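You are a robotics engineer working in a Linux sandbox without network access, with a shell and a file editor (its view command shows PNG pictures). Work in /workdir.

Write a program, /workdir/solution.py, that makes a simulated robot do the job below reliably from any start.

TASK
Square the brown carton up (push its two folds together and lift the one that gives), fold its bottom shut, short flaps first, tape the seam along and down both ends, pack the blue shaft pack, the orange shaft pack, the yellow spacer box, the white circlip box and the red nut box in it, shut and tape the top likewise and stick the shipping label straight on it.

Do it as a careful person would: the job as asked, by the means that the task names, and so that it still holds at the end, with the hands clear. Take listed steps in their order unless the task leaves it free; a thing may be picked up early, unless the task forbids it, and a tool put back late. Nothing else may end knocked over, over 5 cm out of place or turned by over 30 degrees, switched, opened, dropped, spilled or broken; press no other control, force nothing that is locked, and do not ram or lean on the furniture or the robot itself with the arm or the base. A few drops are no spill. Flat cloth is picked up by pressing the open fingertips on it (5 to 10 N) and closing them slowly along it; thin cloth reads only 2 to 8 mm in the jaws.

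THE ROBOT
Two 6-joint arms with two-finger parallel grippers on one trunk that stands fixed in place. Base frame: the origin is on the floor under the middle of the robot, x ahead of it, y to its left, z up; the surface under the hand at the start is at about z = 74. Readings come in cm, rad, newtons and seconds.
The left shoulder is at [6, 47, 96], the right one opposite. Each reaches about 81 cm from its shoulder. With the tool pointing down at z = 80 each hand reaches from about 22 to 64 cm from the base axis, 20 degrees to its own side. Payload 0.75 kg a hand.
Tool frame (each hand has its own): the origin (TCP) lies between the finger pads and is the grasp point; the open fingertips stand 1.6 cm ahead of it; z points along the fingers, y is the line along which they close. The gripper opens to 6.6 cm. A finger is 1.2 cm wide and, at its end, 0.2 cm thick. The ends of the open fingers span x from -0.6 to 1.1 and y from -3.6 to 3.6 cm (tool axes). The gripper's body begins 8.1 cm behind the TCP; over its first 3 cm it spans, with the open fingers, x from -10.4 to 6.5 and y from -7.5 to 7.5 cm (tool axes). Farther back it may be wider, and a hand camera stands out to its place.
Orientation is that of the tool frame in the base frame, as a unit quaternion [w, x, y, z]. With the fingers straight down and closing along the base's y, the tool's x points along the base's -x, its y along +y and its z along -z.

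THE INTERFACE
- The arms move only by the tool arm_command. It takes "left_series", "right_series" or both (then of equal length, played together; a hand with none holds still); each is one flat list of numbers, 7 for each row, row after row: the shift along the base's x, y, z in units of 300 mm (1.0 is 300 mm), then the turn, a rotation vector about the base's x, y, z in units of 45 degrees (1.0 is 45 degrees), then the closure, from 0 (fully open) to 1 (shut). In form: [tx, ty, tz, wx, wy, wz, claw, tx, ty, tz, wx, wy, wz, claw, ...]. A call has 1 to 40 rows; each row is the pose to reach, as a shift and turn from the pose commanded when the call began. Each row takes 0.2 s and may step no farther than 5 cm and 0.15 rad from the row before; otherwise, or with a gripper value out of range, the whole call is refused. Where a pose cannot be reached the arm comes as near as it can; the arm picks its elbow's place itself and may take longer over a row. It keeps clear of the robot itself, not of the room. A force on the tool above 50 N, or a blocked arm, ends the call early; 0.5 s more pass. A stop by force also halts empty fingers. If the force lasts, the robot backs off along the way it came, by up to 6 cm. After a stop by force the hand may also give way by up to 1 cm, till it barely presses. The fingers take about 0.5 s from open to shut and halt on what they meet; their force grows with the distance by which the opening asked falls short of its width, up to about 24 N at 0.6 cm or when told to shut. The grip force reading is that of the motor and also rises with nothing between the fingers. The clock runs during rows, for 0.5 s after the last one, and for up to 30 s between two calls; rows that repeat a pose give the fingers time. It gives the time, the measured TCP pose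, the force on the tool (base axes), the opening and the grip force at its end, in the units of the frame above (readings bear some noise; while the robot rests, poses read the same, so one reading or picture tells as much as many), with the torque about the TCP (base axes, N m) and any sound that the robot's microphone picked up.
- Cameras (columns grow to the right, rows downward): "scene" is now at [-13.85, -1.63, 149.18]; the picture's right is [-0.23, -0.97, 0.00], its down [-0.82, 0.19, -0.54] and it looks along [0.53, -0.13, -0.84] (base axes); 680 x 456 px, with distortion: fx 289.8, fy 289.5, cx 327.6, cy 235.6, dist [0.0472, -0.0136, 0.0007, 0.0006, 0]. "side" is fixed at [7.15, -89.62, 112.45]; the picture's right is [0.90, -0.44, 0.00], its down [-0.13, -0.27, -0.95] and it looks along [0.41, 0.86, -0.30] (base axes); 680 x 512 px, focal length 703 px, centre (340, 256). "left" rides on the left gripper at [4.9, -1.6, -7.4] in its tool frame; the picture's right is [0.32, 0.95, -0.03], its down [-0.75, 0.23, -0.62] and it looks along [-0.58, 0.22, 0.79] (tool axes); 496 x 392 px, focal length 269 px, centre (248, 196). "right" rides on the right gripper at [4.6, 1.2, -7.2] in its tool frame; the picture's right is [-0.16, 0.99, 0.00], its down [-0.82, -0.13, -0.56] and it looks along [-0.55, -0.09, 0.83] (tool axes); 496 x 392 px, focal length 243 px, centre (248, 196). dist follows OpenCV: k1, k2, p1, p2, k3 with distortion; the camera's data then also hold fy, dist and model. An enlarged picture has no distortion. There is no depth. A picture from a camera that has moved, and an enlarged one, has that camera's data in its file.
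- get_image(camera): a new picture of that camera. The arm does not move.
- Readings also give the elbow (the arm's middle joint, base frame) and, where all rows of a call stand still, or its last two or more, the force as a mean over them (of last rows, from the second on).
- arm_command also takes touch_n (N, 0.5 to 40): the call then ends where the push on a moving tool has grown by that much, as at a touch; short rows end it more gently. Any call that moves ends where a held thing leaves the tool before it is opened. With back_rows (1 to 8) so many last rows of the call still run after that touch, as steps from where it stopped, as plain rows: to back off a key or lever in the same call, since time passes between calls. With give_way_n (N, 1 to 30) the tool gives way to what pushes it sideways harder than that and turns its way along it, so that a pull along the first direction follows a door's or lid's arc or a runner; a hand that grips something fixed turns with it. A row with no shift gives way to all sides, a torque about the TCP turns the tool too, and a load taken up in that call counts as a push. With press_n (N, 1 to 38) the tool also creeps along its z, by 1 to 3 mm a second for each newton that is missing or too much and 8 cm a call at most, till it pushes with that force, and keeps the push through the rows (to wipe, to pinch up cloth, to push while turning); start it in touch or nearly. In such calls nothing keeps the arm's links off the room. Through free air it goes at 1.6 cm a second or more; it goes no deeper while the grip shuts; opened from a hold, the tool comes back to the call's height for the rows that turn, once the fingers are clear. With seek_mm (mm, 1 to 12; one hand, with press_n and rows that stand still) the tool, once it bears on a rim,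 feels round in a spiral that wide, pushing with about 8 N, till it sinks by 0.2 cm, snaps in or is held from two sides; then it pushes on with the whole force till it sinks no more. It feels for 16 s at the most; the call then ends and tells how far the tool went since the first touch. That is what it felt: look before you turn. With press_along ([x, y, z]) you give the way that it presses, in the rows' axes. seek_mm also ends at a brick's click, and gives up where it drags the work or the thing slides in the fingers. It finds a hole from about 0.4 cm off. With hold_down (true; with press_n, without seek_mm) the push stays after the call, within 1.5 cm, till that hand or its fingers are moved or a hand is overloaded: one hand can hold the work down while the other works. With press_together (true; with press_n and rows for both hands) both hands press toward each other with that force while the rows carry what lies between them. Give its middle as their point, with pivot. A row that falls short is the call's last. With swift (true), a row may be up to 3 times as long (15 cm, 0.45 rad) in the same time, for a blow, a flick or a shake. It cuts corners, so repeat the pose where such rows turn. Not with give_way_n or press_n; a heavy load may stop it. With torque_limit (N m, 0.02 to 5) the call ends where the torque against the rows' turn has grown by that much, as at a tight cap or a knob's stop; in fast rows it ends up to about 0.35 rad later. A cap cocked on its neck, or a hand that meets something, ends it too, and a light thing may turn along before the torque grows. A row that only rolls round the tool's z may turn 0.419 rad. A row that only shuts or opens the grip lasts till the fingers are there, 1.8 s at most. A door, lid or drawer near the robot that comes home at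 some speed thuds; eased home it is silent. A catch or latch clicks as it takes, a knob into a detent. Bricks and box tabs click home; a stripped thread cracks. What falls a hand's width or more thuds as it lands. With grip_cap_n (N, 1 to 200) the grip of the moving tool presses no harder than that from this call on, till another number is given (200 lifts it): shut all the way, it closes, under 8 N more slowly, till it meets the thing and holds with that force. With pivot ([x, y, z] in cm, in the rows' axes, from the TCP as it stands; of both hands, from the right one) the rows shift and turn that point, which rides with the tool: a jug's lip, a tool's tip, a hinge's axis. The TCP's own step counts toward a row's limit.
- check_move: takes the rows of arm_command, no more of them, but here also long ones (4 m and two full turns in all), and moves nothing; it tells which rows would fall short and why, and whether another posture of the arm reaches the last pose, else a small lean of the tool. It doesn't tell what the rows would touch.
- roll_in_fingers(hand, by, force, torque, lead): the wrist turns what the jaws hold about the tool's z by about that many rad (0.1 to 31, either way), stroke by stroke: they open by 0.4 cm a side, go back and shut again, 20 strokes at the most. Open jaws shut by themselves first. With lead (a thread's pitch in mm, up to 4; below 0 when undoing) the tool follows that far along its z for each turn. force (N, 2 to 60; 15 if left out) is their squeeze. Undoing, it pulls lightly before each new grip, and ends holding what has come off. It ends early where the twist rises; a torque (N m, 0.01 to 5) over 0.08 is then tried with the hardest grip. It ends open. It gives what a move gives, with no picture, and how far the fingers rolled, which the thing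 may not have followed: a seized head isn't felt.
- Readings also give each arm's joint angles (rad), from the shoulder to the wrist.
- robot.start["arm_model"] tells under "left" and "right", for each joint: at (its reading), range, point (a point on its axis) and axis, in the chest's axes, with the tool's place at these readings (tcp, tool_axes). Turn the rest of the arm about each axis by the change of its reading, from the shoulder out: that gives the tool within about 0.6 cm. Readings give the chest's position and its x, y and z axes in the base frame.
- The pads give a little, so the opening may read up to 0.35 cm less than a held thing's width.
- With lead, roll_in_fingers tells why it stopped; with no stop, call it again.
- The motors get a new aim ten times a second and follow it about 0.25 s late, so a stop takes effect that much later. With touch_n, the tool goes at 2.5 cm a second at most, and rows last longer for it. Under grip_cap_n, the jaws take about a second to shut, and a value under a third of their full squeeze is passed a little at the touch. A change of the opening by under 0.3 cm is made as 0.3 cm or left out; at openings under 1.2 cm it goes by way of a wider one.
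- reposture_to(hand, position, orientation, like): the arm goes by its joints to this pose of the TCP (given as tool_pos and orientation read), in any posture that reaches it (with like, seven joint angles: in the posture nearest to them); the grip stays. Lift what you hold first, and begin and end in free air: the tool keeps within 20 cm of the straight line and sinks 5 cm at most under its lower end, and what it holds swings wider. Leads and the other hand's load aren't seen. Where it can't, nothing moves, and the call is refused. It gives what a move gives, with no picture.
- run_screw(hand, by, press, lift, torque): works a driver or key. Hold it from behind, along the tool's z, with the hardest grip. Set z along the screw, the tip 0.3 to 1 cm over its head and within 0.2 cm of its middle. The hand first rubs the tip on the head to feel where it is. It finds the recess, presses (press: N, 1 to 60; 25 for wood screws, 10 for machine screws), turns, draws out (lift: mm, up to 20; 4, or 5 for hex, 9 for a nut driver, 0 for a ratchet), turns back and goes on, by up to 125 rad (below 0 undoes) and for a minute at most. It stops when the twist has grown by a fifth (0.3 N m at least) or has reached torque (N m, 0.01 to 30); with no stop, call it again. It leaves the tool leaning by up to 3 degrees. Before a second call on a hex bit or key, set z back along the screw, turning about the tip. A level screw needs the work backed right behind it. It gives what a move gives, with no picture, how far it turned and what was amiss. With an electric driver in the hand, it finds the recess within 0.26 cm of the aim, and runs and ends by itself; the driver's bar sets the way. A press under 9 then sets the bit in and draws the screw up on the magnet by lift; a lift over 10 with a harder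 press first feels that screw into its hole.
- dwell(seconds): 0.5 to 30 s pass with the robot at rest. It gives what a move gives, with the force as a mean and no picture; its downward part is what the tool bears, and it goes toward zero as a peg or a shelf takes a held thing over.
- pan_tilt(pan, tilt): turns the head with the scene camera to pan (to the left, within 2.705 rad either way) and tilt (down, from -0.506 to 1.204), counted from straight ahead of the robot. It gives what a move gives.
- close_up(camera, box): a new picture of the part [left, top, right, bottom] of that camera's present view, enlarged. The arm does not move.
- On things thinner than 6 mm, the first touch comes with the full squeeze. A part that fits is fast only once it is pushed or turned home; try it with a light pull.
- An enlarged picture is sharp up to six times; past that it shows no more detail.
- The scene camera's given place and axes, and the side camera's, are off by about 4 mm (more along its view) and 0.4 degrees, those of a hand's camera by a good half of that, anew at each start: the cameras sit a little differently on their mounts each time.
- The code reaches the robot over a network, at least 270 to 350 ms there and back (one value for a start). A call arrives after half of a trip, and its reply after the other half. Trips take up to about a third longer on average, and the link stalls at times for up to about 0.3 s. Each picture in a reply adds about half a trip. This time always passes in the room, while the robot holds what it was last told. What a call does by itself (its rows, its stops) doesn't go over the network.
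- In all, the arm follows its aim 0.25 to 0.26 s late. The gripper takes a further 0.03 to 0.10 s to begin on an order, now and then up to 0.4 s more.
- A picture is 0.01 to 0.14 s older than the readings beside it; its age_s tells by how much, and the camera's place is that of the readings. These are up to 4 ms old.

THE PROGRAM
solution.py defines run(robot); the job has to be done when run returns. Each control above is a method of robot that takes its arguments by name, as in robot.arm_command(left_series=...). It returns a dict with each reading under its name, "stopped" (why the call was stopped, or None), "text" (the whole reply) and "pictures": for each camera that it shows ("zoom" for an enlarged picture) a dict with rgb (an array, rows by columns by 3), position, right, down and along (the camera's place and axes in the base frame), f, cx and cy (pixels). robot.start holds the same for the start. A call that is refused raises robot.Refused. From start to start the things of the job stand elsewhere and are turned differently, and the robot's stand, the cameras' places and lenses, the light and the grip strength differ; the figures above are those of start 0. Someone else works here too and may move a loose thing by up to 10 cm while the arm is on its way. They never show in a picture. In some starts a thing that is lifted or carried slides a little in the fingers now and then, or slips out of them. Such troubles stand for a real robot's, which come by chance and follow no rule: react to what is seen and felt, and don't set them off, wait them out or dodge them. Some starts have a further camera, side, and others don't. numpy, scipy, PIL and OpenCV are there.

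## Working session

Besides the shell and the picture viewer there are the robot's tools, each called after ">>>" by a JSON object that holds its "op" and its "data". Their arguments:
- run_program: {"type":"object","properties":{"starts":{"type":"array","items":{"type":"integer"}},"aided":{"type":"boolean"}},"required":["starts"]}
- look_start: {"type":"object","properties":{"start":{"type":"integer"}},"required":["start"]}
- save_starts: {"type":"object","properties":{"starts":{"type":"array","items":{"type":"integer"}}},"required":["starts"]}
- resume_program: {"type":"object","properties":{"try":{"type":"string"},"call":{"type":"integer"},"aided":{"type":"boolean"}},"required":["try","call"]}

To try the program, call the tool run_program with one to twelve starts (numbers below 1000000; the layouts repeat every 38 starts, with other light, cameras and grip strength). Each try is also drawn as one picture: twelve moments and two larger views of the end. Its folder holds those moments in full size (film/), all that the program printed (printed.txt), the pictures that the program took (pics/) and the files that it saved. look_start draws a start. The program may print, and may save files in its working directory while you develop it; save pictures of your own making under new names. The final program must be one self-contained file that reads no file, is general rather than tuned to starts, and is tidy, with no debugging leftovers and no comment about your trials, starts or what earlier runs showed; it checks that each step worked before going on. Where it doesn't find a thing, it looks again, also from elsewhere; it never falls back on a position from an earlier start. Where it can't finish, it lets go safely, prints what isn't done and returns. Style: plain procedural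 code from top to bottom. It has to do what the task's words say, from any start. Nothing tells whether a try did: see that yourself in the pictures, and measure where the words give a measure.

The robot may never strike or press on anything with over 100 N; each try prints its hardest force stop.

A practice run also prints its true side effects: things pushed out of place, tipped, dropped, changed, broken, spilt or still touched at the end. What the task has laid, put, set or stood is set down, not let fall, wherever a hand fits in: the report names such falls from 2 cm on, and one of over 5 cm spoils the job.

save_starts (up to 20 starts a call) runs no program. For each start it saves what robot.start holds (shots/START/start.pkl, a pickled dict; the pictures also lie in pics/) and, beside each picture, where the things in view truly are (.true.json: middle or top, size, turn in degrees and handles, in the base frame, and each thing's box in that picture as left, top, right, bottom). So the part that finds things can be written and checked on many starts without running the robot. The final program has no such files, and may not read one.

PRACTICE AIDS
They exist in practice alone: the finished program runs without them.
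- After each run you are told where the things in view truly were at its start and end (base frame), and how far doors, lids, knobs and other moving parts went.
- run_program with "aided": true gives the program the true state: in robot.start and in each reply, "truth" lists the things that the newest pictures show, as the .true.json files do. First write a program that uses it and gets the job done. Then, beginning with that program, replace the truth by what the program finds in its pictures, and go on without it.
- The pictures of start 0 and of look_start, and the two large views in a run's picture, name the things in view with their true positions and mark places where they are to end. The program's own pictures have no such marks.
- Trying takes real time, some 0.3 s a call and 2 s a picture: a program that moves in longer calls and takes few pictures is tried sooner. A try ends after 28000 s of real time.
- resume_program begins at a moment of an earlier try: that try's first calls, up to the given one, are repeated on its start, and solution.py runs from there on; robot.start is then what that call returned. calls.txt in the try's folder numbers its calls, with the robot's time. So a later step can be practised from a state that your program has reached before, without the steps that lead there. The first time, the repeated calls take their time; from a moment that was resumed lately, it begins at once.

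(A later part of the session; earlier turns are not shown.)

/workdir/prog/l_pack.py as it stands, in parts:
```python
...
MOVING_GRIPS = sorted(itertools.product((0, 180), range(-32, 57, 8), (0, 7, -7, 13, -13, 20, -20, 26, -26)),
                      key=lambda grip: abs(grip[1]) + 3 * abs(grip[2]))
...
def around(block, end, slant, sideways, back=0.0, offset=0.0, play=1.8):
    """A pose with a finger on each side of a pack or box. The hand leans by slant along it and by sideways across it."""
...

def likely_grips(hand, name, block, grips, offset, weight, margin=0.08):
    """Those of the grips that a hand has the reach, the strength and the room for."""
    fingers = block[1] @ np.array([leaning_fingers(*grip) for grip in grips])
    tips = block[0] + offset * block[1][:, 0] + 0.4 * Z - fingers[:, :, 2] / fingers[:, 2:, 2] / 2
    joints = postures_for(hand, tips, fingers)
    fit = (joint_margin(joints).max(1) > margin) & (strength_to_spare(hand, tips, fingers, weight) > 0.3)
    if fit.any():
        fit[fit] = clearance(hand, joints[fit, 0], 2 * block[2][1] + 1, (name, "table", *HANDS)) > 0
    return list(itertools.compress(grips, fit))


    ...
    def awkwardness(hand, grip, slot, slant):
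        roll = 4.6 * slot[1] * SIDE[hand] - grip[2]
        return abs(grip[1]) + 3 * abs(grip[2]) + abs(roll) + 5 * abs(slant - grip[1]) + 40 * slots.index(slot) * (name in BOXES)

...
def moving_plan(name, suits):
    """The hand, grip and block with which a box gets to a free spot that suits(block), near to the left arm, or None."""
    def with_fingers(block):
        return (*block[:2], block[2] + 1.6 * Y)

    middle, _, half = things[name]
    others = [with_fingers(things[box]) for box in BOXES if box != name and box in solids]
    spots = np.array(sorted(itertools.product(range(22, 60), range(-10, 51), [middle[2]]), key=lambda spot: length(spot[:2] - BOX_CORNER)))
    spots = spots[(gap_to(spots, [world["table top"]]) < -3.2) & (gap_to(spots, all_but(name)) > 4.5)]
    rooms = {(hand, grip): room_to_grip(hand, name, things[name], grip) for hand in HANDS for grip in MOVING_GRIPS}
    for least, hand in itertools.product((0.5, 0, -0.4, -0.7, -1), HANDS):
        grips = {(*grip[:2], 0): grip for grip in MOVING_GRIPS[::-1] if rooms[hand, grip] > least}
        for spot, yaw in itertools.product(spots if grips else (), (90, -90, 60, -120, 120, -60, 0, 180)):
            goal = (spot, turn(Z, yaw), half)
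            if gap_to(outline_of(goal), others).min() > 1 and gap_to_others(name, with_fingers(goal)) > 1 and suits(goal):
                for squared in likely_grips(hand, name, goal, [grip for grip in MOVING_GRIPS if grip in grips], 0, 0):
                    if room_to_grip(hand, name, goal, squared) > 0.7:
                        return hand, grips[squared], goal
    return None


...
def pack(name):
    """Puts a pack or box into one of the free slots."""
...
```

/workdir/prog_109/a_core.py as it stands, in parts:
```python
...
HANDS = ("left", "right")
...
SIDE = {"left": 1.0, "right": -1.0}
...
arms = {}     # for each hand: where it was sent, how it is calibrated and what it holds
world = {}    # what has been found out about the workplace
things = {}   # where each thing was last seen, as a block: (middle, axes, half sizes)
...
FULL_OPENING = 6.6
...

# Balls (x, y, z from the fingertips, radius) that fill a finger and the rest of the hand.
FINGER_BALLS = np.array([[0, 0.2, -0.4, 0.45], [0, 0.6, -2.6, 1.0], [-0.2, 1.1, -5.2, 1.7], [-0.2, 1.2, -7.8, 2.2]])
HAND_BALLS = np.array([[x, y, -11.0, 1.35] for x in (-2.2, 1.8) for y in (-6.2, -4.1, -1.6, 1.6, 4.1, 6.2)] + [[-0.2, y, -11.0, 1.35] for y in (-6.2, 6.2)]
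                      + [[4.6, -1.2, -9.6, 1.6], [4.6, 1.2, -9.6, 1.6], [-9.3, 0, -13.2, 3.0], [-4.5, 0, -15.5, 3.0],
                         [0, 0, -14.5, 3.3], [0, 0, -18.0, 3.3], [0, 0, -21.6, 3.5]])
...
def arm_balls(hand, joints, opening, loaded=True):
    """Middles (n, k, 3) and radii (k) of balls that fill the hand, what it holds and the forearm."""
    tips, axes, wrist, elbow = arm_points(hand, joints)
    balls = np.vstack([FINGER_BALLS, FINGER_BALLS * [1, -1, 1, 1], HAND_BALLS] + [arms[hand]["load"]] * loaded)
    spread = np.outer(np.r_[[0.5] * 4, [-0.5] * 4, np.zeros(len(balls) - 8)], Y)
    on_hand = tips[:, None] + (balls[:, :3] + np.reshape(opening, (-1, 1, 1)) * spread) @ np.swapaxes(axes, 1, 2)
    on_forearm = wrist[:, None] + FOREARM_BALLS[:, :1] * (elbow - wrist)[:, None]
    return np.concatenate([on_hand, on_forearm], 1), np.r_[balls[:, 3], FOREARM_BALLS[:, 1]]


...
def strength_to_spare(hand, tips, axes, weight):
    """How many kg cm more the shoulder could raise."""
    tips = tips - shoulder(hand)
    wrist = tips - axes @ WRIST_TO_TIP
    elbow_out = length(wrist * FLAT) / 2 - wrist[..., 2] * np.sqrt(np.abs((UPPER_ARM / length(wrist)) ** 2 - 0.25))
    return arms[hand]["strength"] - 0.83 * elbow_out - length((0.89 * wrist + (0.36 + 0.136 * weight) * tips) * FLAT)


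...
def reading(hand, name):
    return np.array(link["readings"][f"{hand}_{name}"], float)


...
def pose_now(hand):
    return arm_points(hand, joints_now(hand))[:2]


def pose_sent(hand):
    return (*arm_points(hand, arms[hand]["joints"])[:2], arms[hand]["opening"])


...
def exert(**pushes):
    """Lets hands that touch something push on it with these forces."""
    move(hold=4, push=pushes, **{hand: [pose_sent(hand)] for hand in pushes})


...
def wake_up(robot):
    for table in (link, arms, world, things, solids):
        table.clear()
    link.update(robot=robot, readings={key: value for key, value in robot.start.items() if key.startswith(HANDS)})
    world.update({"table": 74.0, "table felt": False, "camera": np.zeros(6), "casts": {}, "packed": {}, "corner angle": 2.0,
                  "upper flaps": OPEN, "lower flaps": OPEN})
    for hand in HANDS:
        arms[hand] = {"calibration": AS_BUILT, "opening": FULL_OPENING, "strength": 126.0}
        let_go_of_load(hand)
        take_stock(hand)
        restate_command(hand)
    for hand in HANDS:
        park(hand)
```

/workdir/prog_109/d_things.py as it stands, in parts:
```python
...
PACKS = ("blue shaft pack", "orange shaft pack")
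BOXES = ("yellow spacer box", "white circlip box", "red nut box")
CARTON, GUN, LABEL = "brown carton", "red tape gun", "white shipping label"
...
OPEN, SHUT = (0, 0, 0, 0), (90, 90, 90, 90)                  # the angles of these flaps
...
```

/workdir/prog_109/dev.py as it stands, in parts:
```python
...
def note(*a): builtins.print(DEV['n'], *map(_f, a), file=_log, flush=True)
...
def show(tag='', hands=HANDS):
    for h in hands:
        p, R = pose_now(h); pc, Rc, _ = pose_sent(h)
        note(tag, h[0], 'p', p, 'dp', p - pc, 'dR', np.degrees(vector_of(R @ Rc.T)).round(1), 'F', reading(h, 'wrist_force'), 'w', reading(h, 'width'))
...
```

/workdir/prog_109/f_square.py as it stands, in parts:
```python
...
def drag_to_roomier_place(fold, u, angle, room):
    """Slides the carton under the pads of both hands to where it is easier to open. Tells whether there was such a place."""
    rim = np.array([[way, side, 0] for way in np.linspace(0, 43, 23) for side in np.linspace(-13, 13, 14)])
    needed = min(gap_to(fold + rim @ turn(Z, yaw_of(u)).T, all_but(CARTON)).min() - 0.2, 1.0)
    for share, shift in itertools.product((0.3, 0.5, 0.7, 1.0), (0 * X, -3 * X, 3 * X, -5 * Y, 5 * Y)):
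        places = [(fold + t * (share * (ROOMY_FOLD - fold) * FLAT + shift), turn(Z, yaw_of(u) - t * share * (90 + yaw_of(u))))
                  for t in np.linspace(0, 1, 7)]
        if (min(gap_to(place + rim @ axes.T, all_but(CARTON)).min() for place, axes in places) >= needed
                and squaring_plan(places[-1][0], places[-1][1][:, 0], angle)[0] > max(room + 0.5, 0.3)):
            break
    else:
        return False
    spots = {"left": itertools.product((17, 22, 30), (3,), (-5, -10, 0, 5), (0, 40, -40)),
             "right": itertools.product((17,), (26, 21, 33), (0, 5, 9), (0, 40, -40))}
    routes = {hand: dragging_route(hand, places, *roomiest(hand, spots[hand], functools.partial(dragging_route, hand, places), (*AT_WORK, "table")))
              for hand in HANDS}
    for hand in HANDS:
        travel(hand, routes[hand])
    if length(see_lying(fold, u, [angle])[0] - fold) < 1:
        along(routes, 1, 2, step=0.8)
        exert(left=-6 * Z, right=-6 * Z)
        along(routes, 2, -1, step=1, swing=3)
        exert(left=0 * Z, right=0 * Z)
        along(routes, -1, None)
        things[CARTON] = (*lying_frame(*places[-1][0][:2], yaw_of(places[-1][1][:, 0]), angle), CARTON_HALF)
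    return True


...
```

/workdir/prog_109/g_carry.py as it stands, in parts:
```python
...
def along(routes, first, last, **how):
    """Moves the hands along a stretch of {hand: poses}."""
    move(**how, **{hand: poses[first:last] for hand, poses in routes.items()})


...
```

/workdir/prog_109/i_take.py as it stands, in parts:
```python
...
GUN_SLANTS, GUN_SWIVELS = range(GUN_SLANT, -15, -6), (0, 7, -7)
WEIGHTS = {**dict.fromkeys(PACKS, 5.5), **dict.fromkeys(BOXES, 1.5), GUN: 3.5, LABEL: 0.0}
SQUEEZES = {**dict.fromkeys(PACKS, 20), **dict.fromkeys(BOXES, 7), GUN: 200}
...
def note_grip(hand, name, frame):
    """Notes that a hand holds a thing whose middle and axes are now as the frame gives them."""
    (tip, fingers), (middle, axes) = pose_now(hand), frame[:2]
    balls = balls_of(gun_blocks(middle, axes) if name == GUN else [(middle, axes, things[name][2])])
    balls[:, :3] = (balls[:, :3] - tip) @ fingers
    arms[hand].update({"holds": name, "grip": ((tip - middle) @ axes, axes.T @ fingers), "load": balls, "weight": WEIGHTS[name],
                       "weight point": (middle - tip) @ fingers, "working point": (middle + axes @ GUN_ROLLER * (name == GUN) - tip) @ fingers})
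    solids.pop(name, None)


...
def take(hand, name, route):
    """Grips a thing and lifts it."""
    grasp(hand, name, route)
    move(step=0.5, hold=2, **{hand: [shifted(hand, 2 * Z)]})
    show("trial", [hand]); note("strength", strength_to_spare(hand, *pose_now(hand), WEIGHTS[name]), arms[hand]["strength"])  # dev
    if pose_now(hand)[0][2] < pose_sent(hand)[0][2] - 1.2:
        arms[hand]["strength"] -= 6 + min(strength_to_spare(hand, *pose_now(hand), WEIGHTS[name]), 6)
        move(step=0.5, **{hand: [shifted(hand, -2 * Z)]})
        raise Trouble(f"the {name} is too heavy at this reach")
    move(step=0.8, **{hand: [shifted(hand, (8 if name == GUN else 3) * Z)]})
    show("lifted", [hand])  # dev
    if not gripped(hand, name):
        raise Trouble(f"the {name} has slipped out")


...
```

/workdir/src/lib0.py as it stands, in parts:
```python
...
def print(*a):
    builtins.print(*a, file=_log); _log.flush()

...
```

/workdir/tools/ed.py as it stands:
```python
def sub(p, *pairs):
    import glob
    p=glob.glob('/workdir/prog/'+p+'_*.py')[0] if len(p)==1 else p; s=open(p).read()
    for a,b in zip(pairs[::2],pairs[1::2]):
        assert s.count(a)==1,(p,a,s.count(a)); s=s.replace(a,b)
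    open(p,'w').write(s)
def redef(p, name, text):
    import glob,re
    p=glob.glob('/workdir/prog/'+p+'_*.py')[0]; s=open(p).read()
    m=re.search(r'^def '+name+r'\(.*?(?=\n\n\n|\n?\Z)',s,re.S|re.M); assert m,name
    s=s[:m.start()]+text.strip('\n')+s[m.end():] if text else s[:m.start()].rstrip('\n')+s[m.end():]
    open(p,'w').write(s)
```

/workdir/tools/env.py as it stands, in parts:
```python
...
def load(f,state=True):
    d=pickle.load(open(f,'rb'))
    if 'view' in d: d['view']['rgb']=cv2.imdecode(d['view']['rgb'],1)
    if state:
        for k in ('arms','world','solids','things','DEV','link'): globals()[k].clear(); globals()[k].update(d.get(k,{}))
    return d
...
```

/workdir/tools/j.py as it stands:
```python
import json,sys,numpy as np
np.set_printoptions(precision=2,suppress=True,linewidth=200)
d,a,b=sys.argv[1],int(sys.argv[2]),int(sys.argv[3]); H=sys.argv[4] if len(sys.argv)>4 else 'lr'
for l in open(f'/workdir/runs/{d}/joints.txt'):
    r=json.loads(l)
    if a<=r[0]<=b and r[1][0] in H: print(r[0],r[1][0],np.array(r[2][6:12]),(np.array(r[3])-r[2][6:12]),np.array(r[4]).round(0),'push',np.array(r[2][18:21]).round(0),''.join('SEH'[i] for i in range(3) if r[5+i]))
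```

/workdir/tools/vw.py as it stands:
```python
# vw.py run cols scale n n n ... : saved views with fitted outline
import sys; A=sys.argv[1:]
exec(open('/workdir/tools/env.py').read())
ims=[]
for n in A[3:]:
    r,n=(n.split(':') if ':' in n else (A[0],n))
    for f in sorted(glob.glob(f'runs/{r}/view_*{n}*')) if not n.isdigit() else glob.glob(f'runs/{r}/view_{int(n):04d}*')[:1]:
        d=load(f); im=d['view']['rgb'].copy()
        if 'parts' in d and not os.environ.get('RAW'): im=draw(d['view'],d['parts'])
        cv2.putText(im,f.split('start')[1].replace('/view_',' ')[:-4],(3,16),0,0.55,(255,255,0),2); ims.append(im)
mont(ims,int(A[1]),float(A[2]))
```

View /workdir/v/a.png

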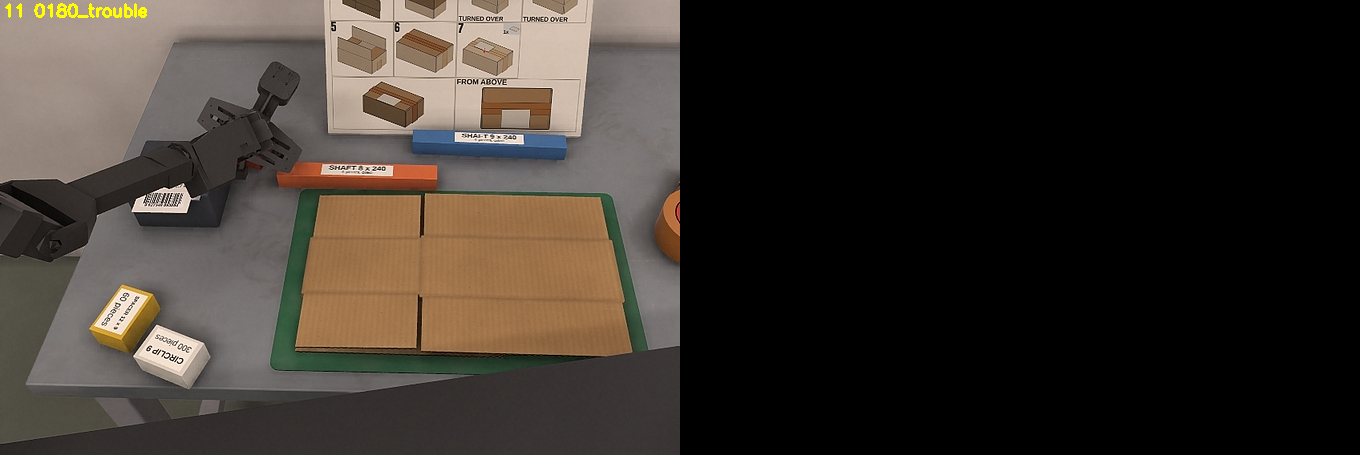

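```bash
cd /workdir && python3 - <<'E'
exec(open('/workdir/tools/ed.py').read())
sub('a', '[[4.6, -1.2, -9.6, 1.6], [4.6, 1.2, -9.6, 1.6], [-9.3', '[[4.6, -1.2, -9.6, 1.6], [-9.3',
 'that fill a finger and the rest of the hand.', 'that fill a finger and the rest of the left hand.',
 'FINGER_BALLS * [1, -1, 1, 1], HAND_BALLS]', 'FINGER_BALLS * [1, -1, 1, 1], HAND_BALLS * [1, SIDE[hand], 1, 1]]',
 'return arms[hand]["strength"] - 0.83', 'return 126 - 0.83',
 ', "opening": FULL_OPENING, "strength": 126.0}', ', "opening": FULL_OPENING}',
 '''                  "upper flaps": OPEN, "lower flaps": OPEN})''', '''                  "upper flaps": OPEN, "lower flaps": OPEN, "weights": dict(LIKELY_WEIGHTS)})''')
sub('i', 'WEIGHTS = {**dict.fromkeys(PACKS, 5.5), **dict.fromkeys(BOXES, 1.5), GUN', 'LIKELY_WEIGHTS = {**dict.fromkeys(PACKS, 5.5), **dict(zip(BOXES, (2.3, 1.5, 2.1))), GUN',
 '"weight": WEIGHTS[name],', '"weight": world["weights"][name],',
 'strength_to_spare(hand, *pose_now(hand), WEIGHTS[name]), arms[hand]["strength"])', 'strength_to_spare(hand, *pose_now(hand), arms[hand]["weight"]), arms[hand]["weight"])',
 '''arms[hand]["strength"] -= 6 + min(strength_to_spare(hand, *pose_now(hand), WEIGHTS[name]), 6)''',
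 '''world["weights"][name] += 0.8 + np.clip(strength_to_spare(hand, *pose_now(hand), arms[hand]["weight"]) / 7, 0, 0.8 if name in PACKS else 2)''')
sub('f', '''        along(routes, 1, 2, step=0.8)
        exert(left=-6 * Z, right=-6 * Z)
''', '''        along(routes, 1, 2, step=0.8)
        short = {hand: max(pose_now(hand)[0][2] - pose_sent(hand)[0][2] - 0.1, 0) for hand in HANDS}
        note("drag", short, [reading(hand, "wrist_force") for hand in HANDS])  # dev
        routes = {hand: [(point + short[hand] * Z, *rest) for point, *rest in routes[hand]] for hand in HANDS}
        along(routes, 1, 2, hold=4, push=dict.fromkeys(HANDS, -6 * Z))
        show("dragging")  # dev
''')
E
grep -n 'WEIGHTS\|"strength"' prog/*.py | cut -c1-220; grep -h "TROUBLE.*too heavy" runs/1*/log.txt runs/09*/log.txt | cut -c1-80
```

```text
prog/a_core.py:600:                  "upper flaps": OPEN, "lower flaps": OPEN, "weights": dict(LIKELY_WEIGHTS)})
prog/i_take.py:6:LIKELY_WEIGHTS = {**dict.fromkeys(PACKS, 5.5), **dict(zip(BOXES, (2.3, 1.5, 2.1))), GUN: 3.5, LABEL: 0.0}
prog/i_take.py:76:    show("trial", [hand]); note("strength", strength_to_spare(hand, *pose_now(hand), arms[hand]["weight"]), arms[hand]["weight"])  # dev
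prog/l_pack.py:85:                    for grip in likely_grips(hand, name, block, LIFTING_GRIPS, 0, WEIGHTS[name] + 0.4 * reserve)
prog/l_pack.py:202:    move(step=0.4, hold=1, push={hand: WEIGHTS[name] / 2 * Z}, **{hand: [(*route[4][:2], 0)]})
198 TROUBLE the yellow spacer box is too heavy at this reach (make_room:2397 cle
```

```bash
cd /workdir && python3 - <<'E'
exec(open('/workdir/tools/ed.py').read())
sub('l', 'LIFTING_GRIPS, 0, WEIGHTS[name] + 0.4 * reserve)', 'LIFTING_GRIPS, 0, weight_to_allow(name) + 0.4 * reserve)',
 'push={hand: WEIGHTS[name] / 2 * Z}', 'push={hand: world["weights"][name] / 2 * Z}',
 '''def likely_grips(''', '''def weight_to_allow(name):
    """A box may weigh nearly as much as a pack."""
    return max(world["weights"][name], 4.3)


def likely_grips(''',
 '''    middle, _, half = things[name]
    others = [with''', '''    def awkwardness(hand, grip):
        lack = -min(strength_to_spare(hand, *around(things[name], *grip)[:2], weight_to_allow(name)), 0)
        return abs(grip[1]) + 3 * abs(grip[2]) + 3 * min(lack, 15)

    middle, _, half = things[name]
    others = [with''',
 '''for hand in HANDS for grip in MOVING_GRIPS}
''', '''
             for hand, grip in sorted(itertools.product(HANDS, MOVING_GRIPS), key=lambda pair: awkwardness(*pair))[::-1]}
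''',
 '''grips = {(*grip[:2], 0): grip for grip in MOVING_GRIPS[::-1] if rooms[hand, grip] > least}''',
 '''grips = {(*grip[:2], 0): grip for (taker, grip), room in rooms.items() if taker == hand and room > least}''')
E
grep -n "def moving_plan" -A28 prog/l_pack.py; awk '$1>=495 && $1<=528' runs/109_start44/log.txt | cut -c1-170 | grep -v ' carton' ; python3 tools/j.py 109_start44 501 503 l;  awk '$1>=150 && $1<=185' runs/109_start50/log.txt | cut -c1-170 | grep 'yellow'; python3 tools/j.py 109_start50 157 159 l; python3 tools/snaps.py 109_start44/state_503 109_start50/state_159
```

```text
261:def moving_plan(name, suits):
262-    """The hand, grip and block with which a box gets to a free spot that suits(block), near to the left arm, or None."""
263-    def with_fingers(block):
264-        return (*block[:2], block[2] + 1.6 * Y)
265-
266-    def awkwardness(hand, grip):
267-        lack = -min(strength_to_spare(hand, *around(things[name], *grip)[:2], weight_to_allow(name)), 0)
268-        return abs(grip[1]) + 3 * abs(grip[2]) + 3 * min(lack, 15)
269-
270-    middle, _, half = things[name]
271-    others = [with_fingers(things[box]) for box in BOXES if box != name and box in solids]
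272-    spots = np.array(sorted(itertools.product(range(22, 60), range(-10, 51), [middle[2]]), key=lambda spot: length(spot[:2] - BOX_CORNER)))
273-    spots = spots[(gap_to(spots, [world["table top"]]) < -3.2) & (gap_to(spots, all_but(name)) > 4.5)]
274-    rooms = {(hand, grip): room_to_grip(hand, name, things[name], grip) 
275-             for hand, grip in sorted(itertools.product(HANDS, MOVING_GRIPS), key=lambda pair: awkwardness(*pair))[::-1]}
276-    for least, hand in itertools.product((0.5, 0, -0.4, -0.7, -1), HANDS):
277-        grips = {(*grip[:2], 0): grip for (taker, grip), room in rooms.items() if taker == hand and room > least}
278-        for spot, yaw in itertools.product(spots if grips else (), (90, -90, 60, -120, 120, -60, 0, 180)):
279-            goal = (spot, turn(Z, yaw), half)
280-            if gap_to(outline_of(goal), others).min() > 1 and gap_to_others(name, with_fingers(goal)) > 1 and suits(goal):
281-                for squared in likely_grips(hand, name, goal, [grip for grip in MOVING_GRIPS if grip in grips], 0, 0):
282-                    if room_to_grip(hand, name, goal, squared) > 0.7:
283-                        return hand, grips[squared], goal
284-    return None
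285-
286-
287-def move_aside(name, hand, grip, goal):
288-    note("aside", name, hand, grip, things[name][0], goal[0], yaw_of(goal[1][:, 0]))  # dev
289-    take(hand, name, lambda: route_around(things[name], grip))
495 inside ((blue [-0.02  2.73 -3.03] -87.00 0) (orange [-0.05 -3.08 -3.03] 93.00 0))
496 CKPT packing the yellow spacer box t 1141.90 cpu 72.72
498 spotted yellow spacer box scene 1.00 1.00 [59.07 31.64 75.59] -135.20 err [-0.05  0.04 -0.15] -0.20
498 aside yellow spacer box left (0 -8 7) [59.07 31.64 75.59] [31.   26.   75.59] 60.00
500 spotted yellow spacer box left 1.00 1.00 [58.9  31.76 75.59] -135.10 err [-0.21  0.15 -0.15] -0.10
502 spotted yellow spacer box left 1.00 0.83 [58.94 31.79 75.59] -135.00 err [-0.18  0.19 -0.15] -0.00
503 TROUBLE the fingers do not get round the yellow spacer box (pack:2434 move_aside:2367 take:1761 grasp:1756 close_on:1740)
503 CKPT trouble t 1156.70 cpu 73.49
518 spotted yellow spacer box scene 1.00 1.00 [59.07 31.65 75.59] -135.10 err [-0.05  0.05 -0.16] -0.10
518 aside yellow spacer box left (0 -8 7) [59.07 31.65 75.59] [31.   26.   75.59] 60.00
520 spotted yellow spacer box left 1.00 1.00 [58.86 31.76 75.59] -135.00 err [-0.26  0.16 -0.16] -0.00
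522 spotted yellow spacer box left 1.00 1.00 [58.87 31.72 75.59] -135.00 err [-0.25  0.11 -0.16] 0.00
524 grip yellow spacer box l p [59.52 31.91 74.85] dp [0.43 0.13 0.07] dR [ 0.1 -0.5  0.1] F [-13.2   3.7   2.5] w 4.92
525 trial l p [59.32 31.85 76.87] dp [0.24 0.07 0.08] dR [-0.1 -0.1 -0.1] F [ 3.3 -1.7 -8. ] w 4.78
525 strength 28.03 126.00
526 lifted l p [59.05 31.99 79.41] dp [-0.03  0.21 -0.38] dR [0.2 0.4 0.1] F [-0.2 -0.1 -9.6] w 4.78
501 l [ 0.3   0.72  1.38 -0.05  0.85 -1.95] [-0.   -0.04 -0.01 -0.    0.   -0.01] [-17.   5.  19.] push [0. 0. 0.] E
503 l [ 0.3   0.8   1.35 -0.05  0.79 -1.95] [ 0.   -0.09 -0.02 -0.   -0.01  0.  ] [-28.   6.  36.] push [0. 0. 0.] E
154 aside yellow spacer box left (0 0 7) [47.96 17.88 76.2 ] [44.  20.  76.2] 0.00
156 spotted yellow spacer box left 1.00 1.00 [47.62 18.23 76.2 ] -107.30 err [-0.28  0.43 -0.12] -0.30
158 spotted yellow spacer box left 1.00 1.00 [47.56 18.21 76.2 ] -107.30 err [-0.35  0.4  -0.12] -0.30
159 TROUBLE the fingers do not get round the yellow spacer box (make_room:2397 clear_boxes:2389 move_aside:2367 take:1761 grasp:1756 close_on:1740)
174 spotted yellow spacer box scene 1.00 1.00 [47.06 18.07 76.2 ] -107.50 err [ 0.06  0.06 -0.11] -0.50
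176 aside yellow spacer box left (0 -8 0) [47.06 18.07 76.2 ] [48.  33.  76.2] 120.00
178 spotted yellow spacer box left 1.00 1.00 [46.69 18.37 76.2 ] -107.40 err [-0.32  0.36 -0.11] -0.40
180 spotted yellow spacer box left 1.00 1.00 [46.7  18.34 76.2 ] -107.40 err [-0.31  0.34 -0.11] -0.40
182 grip yellow spacer box l p [46.82 18.7  75.22] dp [ 0.08  0.17 -0.18] dR [ 0.3 -0.2  0.1] F [-3.8  2.9  4.8] w 5.01
157 l [ 0.65  0.64  1.51 -0.11  0.86 -1.26] [ 0.   -0.    0.01 -0.01 -0.01  0.01] [ 3. -3.  3.] push [0. 0. 0.] E
159 l [ 0.65  0.72  1.5  -0.11  0.8  -1.26] [-0.01 -0.03 -0.02 -0.01  0.    0.  ] [-6.  6. 19.] push [0. 0. 0.] E
```

View /workdir/v/a.png

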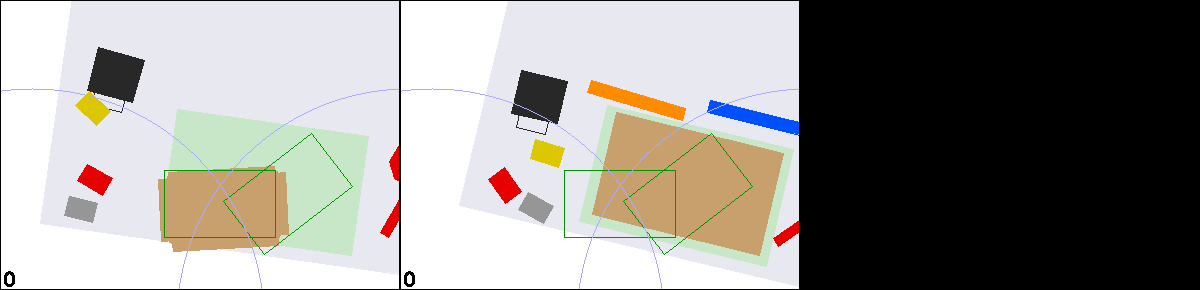

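```bash
cd /workdir && grep -n "aside yellow\|spotted white shipping\|spotted yellow spacer box scene" runs/109_start44/log.txt | cut -c1-140; grep  "spotted white shipping\|spotted yellow spacer box scene" runs/109_start50/log.txt | cut -c1-140; RAW=1 python3 tools/vw.py 109_start44 3 0.7 500 502 504; cp v/a.png v/b.png;  RAW=1 python3 tools/vw.py 109_start50 3 0.7 156 158 160; python3 -c "
from PIL import Image
a,b=Image.open('v/b.png'),Image.open('v/a.png'); c=Image.new('RGB',(max(a.width,b.width),a.height+b.height)); c.paste(a,(0,0)); c.paste(b,(0,a.height)); c.save('v/a.png')"
```

```text
7:131 spotted white shipping label scene 0.99 0.99 [64.25 26.85 81.28] -15.30 err [-0.17  0.04 -0.07] -0.30
11:135 spotted yellow spacer box scene 1.00 1.00 [52.43 26.35 75.58] -108.10 err [-0.09  0.04 -0.16] -0.10
17:140 spotted yellow spacer box scene 1.00 1.00 [52.43 26.35 75.58] -108.20 err [-0.09  0.04 -0.16] -0.20
195:385 spotted yellow spacer box scene 1.00 1.00 [52.43 26.34 75.58] -108.20 err [-0.09  0.04 -0.16] -0.20
224:421 spotted yellow spacer box scene 1.00 1.00 [52.43 26.34 75.58] -108.20 err [-0.09  0.04 -0.16] -0.20
245:462 spotted yellow spacer box scene 1.00 1.00 [52.42 26.34 75.58] -108.20 err [-0.1   0.04 -0.16] -0.20
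272:498 spotted yellow spacer box scene 1.00 1.00 [59.07 31.64 75.59] -135.20 err [-0.05  0.04 -0.15] -0.20
273:498 aside yellow spacer box left (0 -8 7) [59.07 31.64 75.59] [31.   26.   75.59] 60.00
280:518 spotted yellow spacer box scene 1.00 1.00 [59.07 31.65 75.59] -135.10 err [-0.05  0.05 -0.16] -0.10
281:518 aside yellow spacer box left (0 -8 7) [59.07 31.65 75.59] [31.   26.   75.59] 60.00
441:742 spotted white shipping label scene 1.00 1.00 [67.96 25.13 81.28] -18.80 err [-0.16  0.03 -0.07] 0.20
443:744 spotted white shipping label left 1.00 1.00 [67.92 25.1  81.28] -18.90 err [-0.2  -0.01 -0.07] 0.10
128 spotted white shipping label scene 1.00 1.00 [58.79 20.92 81.84] -13.30 err [ 0.08  0.01 -0.17] -0.30
132 spotted yellow spacer box scene 1.00 1.00 [47.96 17.89 76.2 ] -107.00 err [ 0.05  0.08 -0.11] -0.00
137 spotted yellow spacer box scene 1.00 1.00 [47.96 17.88 76.2 ] -107.00 err [ 0.05  0.07 -0.12] -0.00
174 spotted yellow spacer box scene 1.00 1.00 [47.06 18.07 76.2 ] -107.50 err [ 0.06  0.06 -0.11] -0.50
463 spotted yellow spacer box scene 1.00 1.00 [47.94 33.22 76.21] -59.50 err [ 0.13  0.01 -0.11] -0.50
498 spotted yellow spacer box scene 1.00 1.00 [47.94 33.22 76.2 ] -59.60 err [ 0.14  0.01 -0.11] -0.60
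691 spotted white shipping label scene 1.00 1.00 [58.79 20.92 81.84] -13.30 err [ 0.09  0.01 -0.17] -0.30
693 spotted white shipping label left 1.00 1.00 [59.36 20.67 81.84] -13.40 err [ 0.65 -0.24 -0.17] -0.40
```

View /workdir/v/a.png

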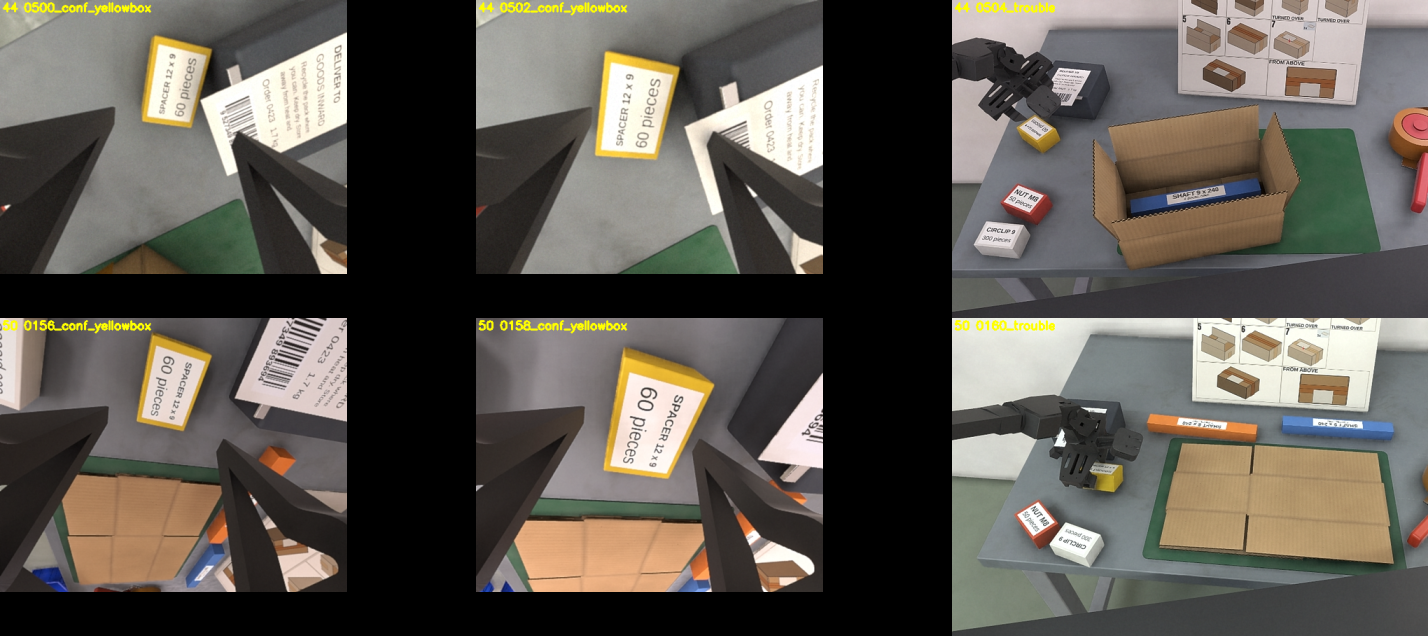

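```bash
cd /workdir && cat > tools/trace.py <<'E'
# trace.py run name...: true places over time
import sys,glob,pickle,numpy as np
last={}
for f in sorted(glob.glob(f'/workdir/runs/{sys.argv[1]}/view_*.pkl')):
    T=pickle.load(open(f,'rb'))['DEV']['truth']
    for n,t in T.items():
        if any(a in n for a in sys.argv[2:]) and 'centre' in t:
            v=np.r_[t['centre'],t['yaw']/10]
            if n not in last or np.abs(v-last[n][0]).max()>0.25: print(n,last.get(n,(0,0))[1],'->',t['n'],t['centre'],t['yaw'],t.get('tilt')); last[n]=(v,t['n'])
            else: last[n]=(last[n][0],t['n'])
E
python3 tools/trace.py 109_start44 label feeder yellow orange | head -30; awk '$1>=420 && $1<=495' runs/109_start44/log.txt | cut -c1-150 | grep -v ' carton\|spotted.*box'
```

```text
orange shaft pack 0 -> 10 [67.7, 14.0, 75.3] 170.0 0
yellow spacer box 0 -> 10 [52.2, 26.2, 75.8] 72.0 0
shipping label 0 -> 10 [64.1, 26.7, 81.4] -105.0 0
label feeder 0 -> 30 [66.6, 26.0, 77.7] -105.0 0
orange shaft pack 444 -> 447 [67.7, 13.2, 75.3] 172.0 0
shipping label 444 -> 447 [64.6, 25.9, 81.4] -100.0 0
label feeder 444 -> 447 [67.1, 25.5, 77.7] -100.0 0
orange shaft pack 468 -> 477 [50.2, 32.2, 75.3] 123.0 0
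yellow spacer box 468 -> 477 [58.8, 31.5, 75.8] 45.0 0
orange shaft pack 481 -> 487 [33.1, -0.4, 96.5] 87.0 12
orange shaft pack 488 -> 491 [31.4, -1.1, 76.7] 93.0 12
orange shaft pack 491 -> 495 [30.9, -1.1, 76.3] 93.0 0
shipping label 500 -> 502 [65.6, 25.7, 81.5] -102.0 0
label feeder 500 -> 502 [68.1, 25.2, 77.7] -102.0 0
shipping label 502 -> 504 [67.0, 25.2, 81.6] -107.0 0
label feeder 502 -> 504 [69.5, 24.4, 77.7] -107.0 0
shipping label 504 -> 517 [67.3, 25.1, 81.4] -107.0 0
label feeder 504 -> 511 [69.8, 24.3, 77.7] -107.0 0
yellow spacer box 522 -> 536 [30.8, 25.7, 75.8] -121.0 0
shipping label 522 -> 536 [67.8, 25.0, 81.4] -109.0 0
label feeder 522 -> 526 [70.2, 24.2, 77.7] -109.0 0
yellow spacer box 538 -> 544 [34.5, -9.5, 96.3] -87.0 0
yellow spacer box 545 -> 548 [34.3, -9.8, 79.5] -87.0 0
orange shaft pack 598 -> 607 [35.0, -19.0, 76.3] 127.0 0
yellow spacer box 598 -> 607 [42.6, -24.4, 79.5] -53.0 0
yellow spacer box 625 -> 628 [42.9, -24.3, 79.5] -53.0 0
shipping label 744 -> 749 [40.4, -14.9, 93.7] -142.0 30
label feeder 744 -> 747 [69.0, 24.6, 77.7] -109.0 0
shipping label 751 -> 754 [41.0, -15.5, 86.1] -143.0 4
shipping label 754 -> 772 [40.7, -15.0, 84.6] -143.0 0
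420 spotted orange shaft pack scene 1.00 0.71 [67.76 14.08 75.18] -10.30 err [-0.26 -0.02 -0.07] -0.30
420 search 13 1
423 aside red nut box left (180 0 0) [30.9  25.94 75.59] [41.   31.   75.59] 60.00
429 grip red nut box l p [30.9  25.88 74.53] dp [-0.07 -0.08 -0.25] dR [-0.1  0.1  0.5] F [-0.5  0.8  2.2] w 4.76
430 trial l p [30.61 26.12 76.43] dp [-0.36  0.15 -0.35] dR [0.3 0.7 0.3] F [ -0.6   0.6 -10.2] w 4.76
430 strength 66.83 126.00
431 lifted l p [30.91 25.85 79.56] dp [-0.06 -0.11 -0.22] dR [-0.1  0.2  0.5] F [  0.7   0.6 -10.4] w 4.76
439 search 255 3
439 draw orange shaft pack left -10.82 ppp (180 0 18)
442 spotted orange shaft pack left 1.00 0.80 [67.89 14.36 75.18] -9.60 err [-0.13  0.25 -0.07] 0.40
444 spotted orange shaft pack left 1.00 0.78 [67.92 14.36 75.18] -9.30 err [-0.09  0.26 -0.07] 0.70
446 end grip l p [58.49 16.1  76.51] dp [1.32 0.21 1.78] dR [-1.1 -1.5  1.2] F [-8.8  7.2 13.2] w 0.0
446 TROUBLE the orange shaft pack is not in the jaws (pack:2436 draw_nearer:2289)
446 CKPT trouble t 1032.60 cpu 69.43
461 spotted orange shaft pack scene 1.00 0.70 [67.79 13.23 75.18] -7.50 err [-0.23  0.03 -0.07] 0.50
461 search 15 1
464 search 52 1
464 draw orange shaft pack left -10.82 pppppRRRRpRRppp (0 24 -31)
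466 spotted orange shaft pack left 0.99 0.76 [67.89 13.06 75.18] -7.60 err [-0.13 -0.14 -0.07] 0.40
468 spotted orange shaft pack left 1.00 0.76 [67.92 13.03 75.18] -7.60 err [-0.1  -0.18 -0.07] 0.40
470 end grip l p [57.66 14.13 75.49] dp [ 0.35 -0.14  0.25] dR [ 0.2 -0.7 -0.1] F [-6.9  2.8  6.1] w 3.61
473 drawn l p [44.71 41.51 76.57] dp [ 0.02 -0.03  0.12] dR [ 0.1 -0.1 -0.1] F [10.8  0.4 -6.3] w 2.94
476 expected [50.86 32.9  75.18] -55.58
477 spotted orange shaft pack left 0.98 0.72 [50.29 32.12 75.18] -57.30 err [-0.23 -0.18 -0.07] -0.30
477 plan orange shaft pack (left (0 8 0) (0 -2.50 -4.50) 8)
479 spotted orange shaft pack left 1.00 0.87 [50.25 32.21 75.18] -57.10 err [-0.26 -0.1  -0.07] -0.10
481 spotted orange shaft pack left 1.00 0.72 [50.23 32.23 75.18] -57.00 err [-0.29 -0.08 -0.07] 0.00
483 grip orange shaft pack l p [50.5  31.96 74.61] dp [ 0.16 -0.11  0.2 ] dR [-0.1 -0.5 -0.2] F [-4.6  2.2  5.6] w 2.94
484 trial l p [50.49 31.99 76.54] dp [ 0.15 -0.08  0.13] dR [-0.  -0.4 -0.1] F [ 1.3  1.  -9.5] w 2.94
484 strength 16.42 126.00
485 lifted l p [50.57 31.89 79.67] dp [ 0.22 -0.19  0.26] dR [ 0.1 -0.4  0.1] F [ 0.4  0.  -9.5] w 2.94
487 in hand orange shaft pack [ 0.06 -0.05  0.12 -0.43 -0.38 -0.19] 0.99 0.89 (off [ 0.   -0.13 -0.07])
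490 down l p [31.42 -1.31 75.91] dp [-0.3  -0.01 -0.13] dR [-0.2 -0.  -0.2] F [ 1.5 -2.5  0.5] w 2.94
491 inside ((blue [-0.02  2.73 -3.03] -87.00 0) (orange [-0.03 -2.58 -2.63] 93.00 12))
495 inside ((blue [-0.02  2.73 -3.03] -87.00 0) (orange [-0.05 -3.08 -3.03] 93.00 0))
```

```bash
cd /workdir && cat > /tmp/a.py <<'E'
import re,glob,numpy as np,collections
D=collections.defaultdict(list)
num=lambda s:np.array([float(x) for x in s.split()])
for f in sorted(glob.glob('runs/109*/log.txt')+glob.glob('runs/105*/log.txt')+glob.glob('runs/097*/log.txt')):
    last={}
    for l in open(f):
        m=re.match(r'(\d+) spotted (.*) (scene|left|right) \S+ \S+ \[(.*?)\] (\S+) err \[(.*?)\] (\S+)',l)
        if m:
            y=np.radians(float(m[5])); a=num(m[6])[:2]@[-np.sin(y),np.cos(y)]; e=(a,float(m[7]))
            if m[3]=='scene': last[m[2]]=e
            elif m[2] in last: D[m[2].split()[-1]+m[2][0]*('box' in m[2])].append((*last.pop(m[2]),*e))
for k,v in D.items():
    a=np.array(v); rms=lambda x:np.sqrt((x**2).mean()).round(2)
    print(k,len(a),'across',[(w,float(rms(a[:,0]*(1-w)+a[:,2]*w)),float(np.abs(a[:,0]*(1-w)+a[:,2]*w).max().round(2))) for w in (0,.3,.5,1)],'yaw',[float(rms(a[:,1]*(1-w)+a[:,3]*w)) for w in (0,.5,1)])
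E
python3 /tmp/a.py; cat prog/m_label.py
```

```text
boxr 60 across [(0, 0.15, 0.48), (0.3, 0.17, 0.48), (0.5, 0.2, 0.49), (1, 0.31, 0.73)] yaw [0.6, 0.44, 0.45]
pack 64 across [(0, 0.14, 0.37), (0.3, 0.16, 0.41), (0.5, 0.19, 0.44), (1, 0.31, 0.68)] yaw [0.42, 0.48, 0.65]
boxw 53 across [(0, 0.26, 0.75), (0.3, 0.26, 0.69), (0.5, 0.28, 0.71), (1, 0.4, 0.79)] yaw [0.64, 0.48, 0.59]
boxy 50 across [(0, 0.15, 0.5), (0.3, 0.18, 0.47), (0.5, 0.21, 0.5), (1, 0.34, 0.68)] yaw [0.46, 0.43, 0.53]
label 22 across [(0, 0.06, 0.13), (0.3, 0.08, 0.19), (0.5, 0.1, 0.25), (1, 0.16, 0.39)] yaw [0.36, 0.42, 0.53]
gun 17 across [(0, 0.13, 0.25), (0.3, 0.13, 0.28), (0.5, 0.15, 0.3), (1, 0.23, 0.48)] yaw [0.35, 0.36, 0.46]
# ------------------------------------------------------------------ the label

LABEL_EDGE, LABEL_PINCH, LABEL_ACROSS = 5.7, 1.2, 3.4   # from its middle to its free edge; how much is pinched; its w on the carton


def at_label_edge(roll, slant, back=0.0, up=0.0, opening=0.0):
    """A pose with one finger above the label's free edge and the other below it."""
    return in_frame(things[LABEL], [LABEL_PINCH - LABEL_EDGE - back, 0, up], tool(lean(X, slant), y=roll * Z), opening)


def peeling_route(roll, slant):
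    return ([at_label_edge(roll, slant, back, up, 2.6) for back, up in ((5, 4), (3, 0), (0, 0))]
            + [at_label_edge(roll, slant, back, up) for back, up in ((1, 1), (2, 3), (4, 6), (6, 13))])


def laying_label(roll, way, up, dip=45.0, opening=0.0, askew=(0.0, 0.0)):
    """The left hand's pose over the carton. askew is how far the label is swung and shifted in the fingers."""
    fingers = tool(lean(X, 90 - dip), y=roll * Z)
    return on_carton([way, LABEL_ACROSS, CARTON_HALF[2] + up] - askew[1] * fingers[:, 0], fingers @ turn(Y, -askew[0]), opening)


def see_label_in_hand(roll):
    """How far the drooping label is swung and shifted in the fingers, or None if it does not show there."""
    tip, fingers = pose_now("left")

    def shape(numbers):
        swing, shift, slide, *droops = numbers
        axes = fingers @ turn(Y, swing)
        steps = [axes @ turn(X, roll * droop)[:, 2] * 2 * LABEL_EDGE / 3 for droop in np.cumsum([0, *droops])]
        spine = np.cumsum([tip + axes @ [shift, 0, slide - LABEL_PINCH], *steps], 0)
        return [np.vstack([spine[k:k + 2] + side * HALF_SIZES[LABEL][1] * axes[:, 0] for side in (-1, 1)]) for k in range(3)]

    view = look_closely(tip + 5 * fingers[:, 2], 10)
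    numbers, agreement, seen = best_fit(view, "white", hidden_part(view), shape, [[swing, 0, 0, 20, 6] for swing in (0, 8, -8, 16, -16, 25, -25)],
                                        [8, 0.6, 0.5, 8, 4])
    dev_view("label", view, parts=shape(numbers)); note("label in hand", numbers, agreement, seen)  # dev
    return numbers[:2] if agreement > 0.7 and seen > 0.4 else None


def label_lies_straight():
    middle, axes, _ = things[CARTON]

    def shape(numbers):
        return [corners_of(middle + axes @ [*numbers[:2], CARTON_HALF[2]], axes @ turn(Z, numbers[2]), HALF_SIZES[LABEL])]

    view = look_closely(corners_of(*things[CARTON]), 0)
    numbers, agreement, _ = best_fit(view, "white", hidden_part(view), shape, list(itertools.product((-2, 0, 2), (1, 3, 5), (-15, 0, 15))), [2, 2, 10], 0.25)
    dev_view("label", view, parts=shape(numbers)); note("label lies", numbers, agreement)  # dev
    return agreement > 0.7 and abs(numbers[2]) < 10


def press_label(way):
    """Presses on the label with both right fingertips, and keeps pressing."""
    route = [on_carton([way + up / 3, LABEL_ACROSS, CARTON_HALF[2] + 0.3 + up], tool(lean(-X, 25), x=X), 4.0) for up in (3, 0)]
    if length(pose_sent("right")[0] - route[0][0]) > 8:
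        travel("right", route)
    move(step=0.8, right=route)
    exert(right=-9 * Z)


def stop_pressing():
    exert(right=0 * Z)
    move(right=[shifted("right", 3 * Z)])


def peel_label():
    """Peels the label off its feeder and brings it over the carton. Gives the hand's roll, and how askew the label is in it."""
    find(LABEL)
    rolls = sorted((1, -1), key=lambda roll: -room_along("left", [laying_label(roll, -3, up) for up in (12, 2)], AT_WORK))
    roll, slant = roomiest("left", itertools.product(rolls, (65, 60, 55, 50)), peeling_route, (LABEL,))
    travel("left", peeling_route(roll, slant))
    check_unmoved("left", LABEL)
    routes = {"left": peeling_route(roll, slant)}
    along(routes, 1, 3, step=0.8, hold=1)
    set_jaws(0, ["left"])
    along(routes, 3, None, step=0.7)
    arms["left"]["load"] = np.array([[0, -1.5 * roll, 6, 5.5]])
    del solids[LABEL][0]
    travel("left", [laying_label(roll, -4, 11, 15), laying_label(roll, -3, 12), laying_label(roll, -3.6, 2)])
    dev_label("shown")  # dev
    askew = see_label_in_hand(roll)
    if askew is None and confirmed(LABEL, look_closely(corners_of(*things[LABEL]), 5)):
        raise Trouble("the label is still on its feeder")
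    return roll, (0, 0) if askew is None else askew


def stick_label():
    """Lays the label beside the seam, its free end first, and presses it on."""
    see_shut()
    roll, askew = peel_label()
    see_shut()
    move(left=[laying_label(roll, -3, 12, askew=askew)])
    move(step=0.7, left=[laying_label(roll, way, up, askew=askew) for way, up in ((-3, 7), (-3.6, 4), (-3.6, 2))])
    dev_label("laid")  # dev
    press_label(4.3)
    set_jaws(1.6, ["left"])
    move(step=0.6, left=[laying_label(roll, way, up, opening=1.6, askew=askew) for way, up in ((-6.5, 3.5), (-11, 8))])
    let_go_of_load("left")
    park("left")
    for way in (0.3, -3.7):
        stop_pressing()
        press_label(way)
    stop_pressing()
    park("right")
    dev_label("stuck")  # dev
    see_shut()
    if not label_lies_straight():
        print("Not done: the label does not lie straight on the carton.")
```

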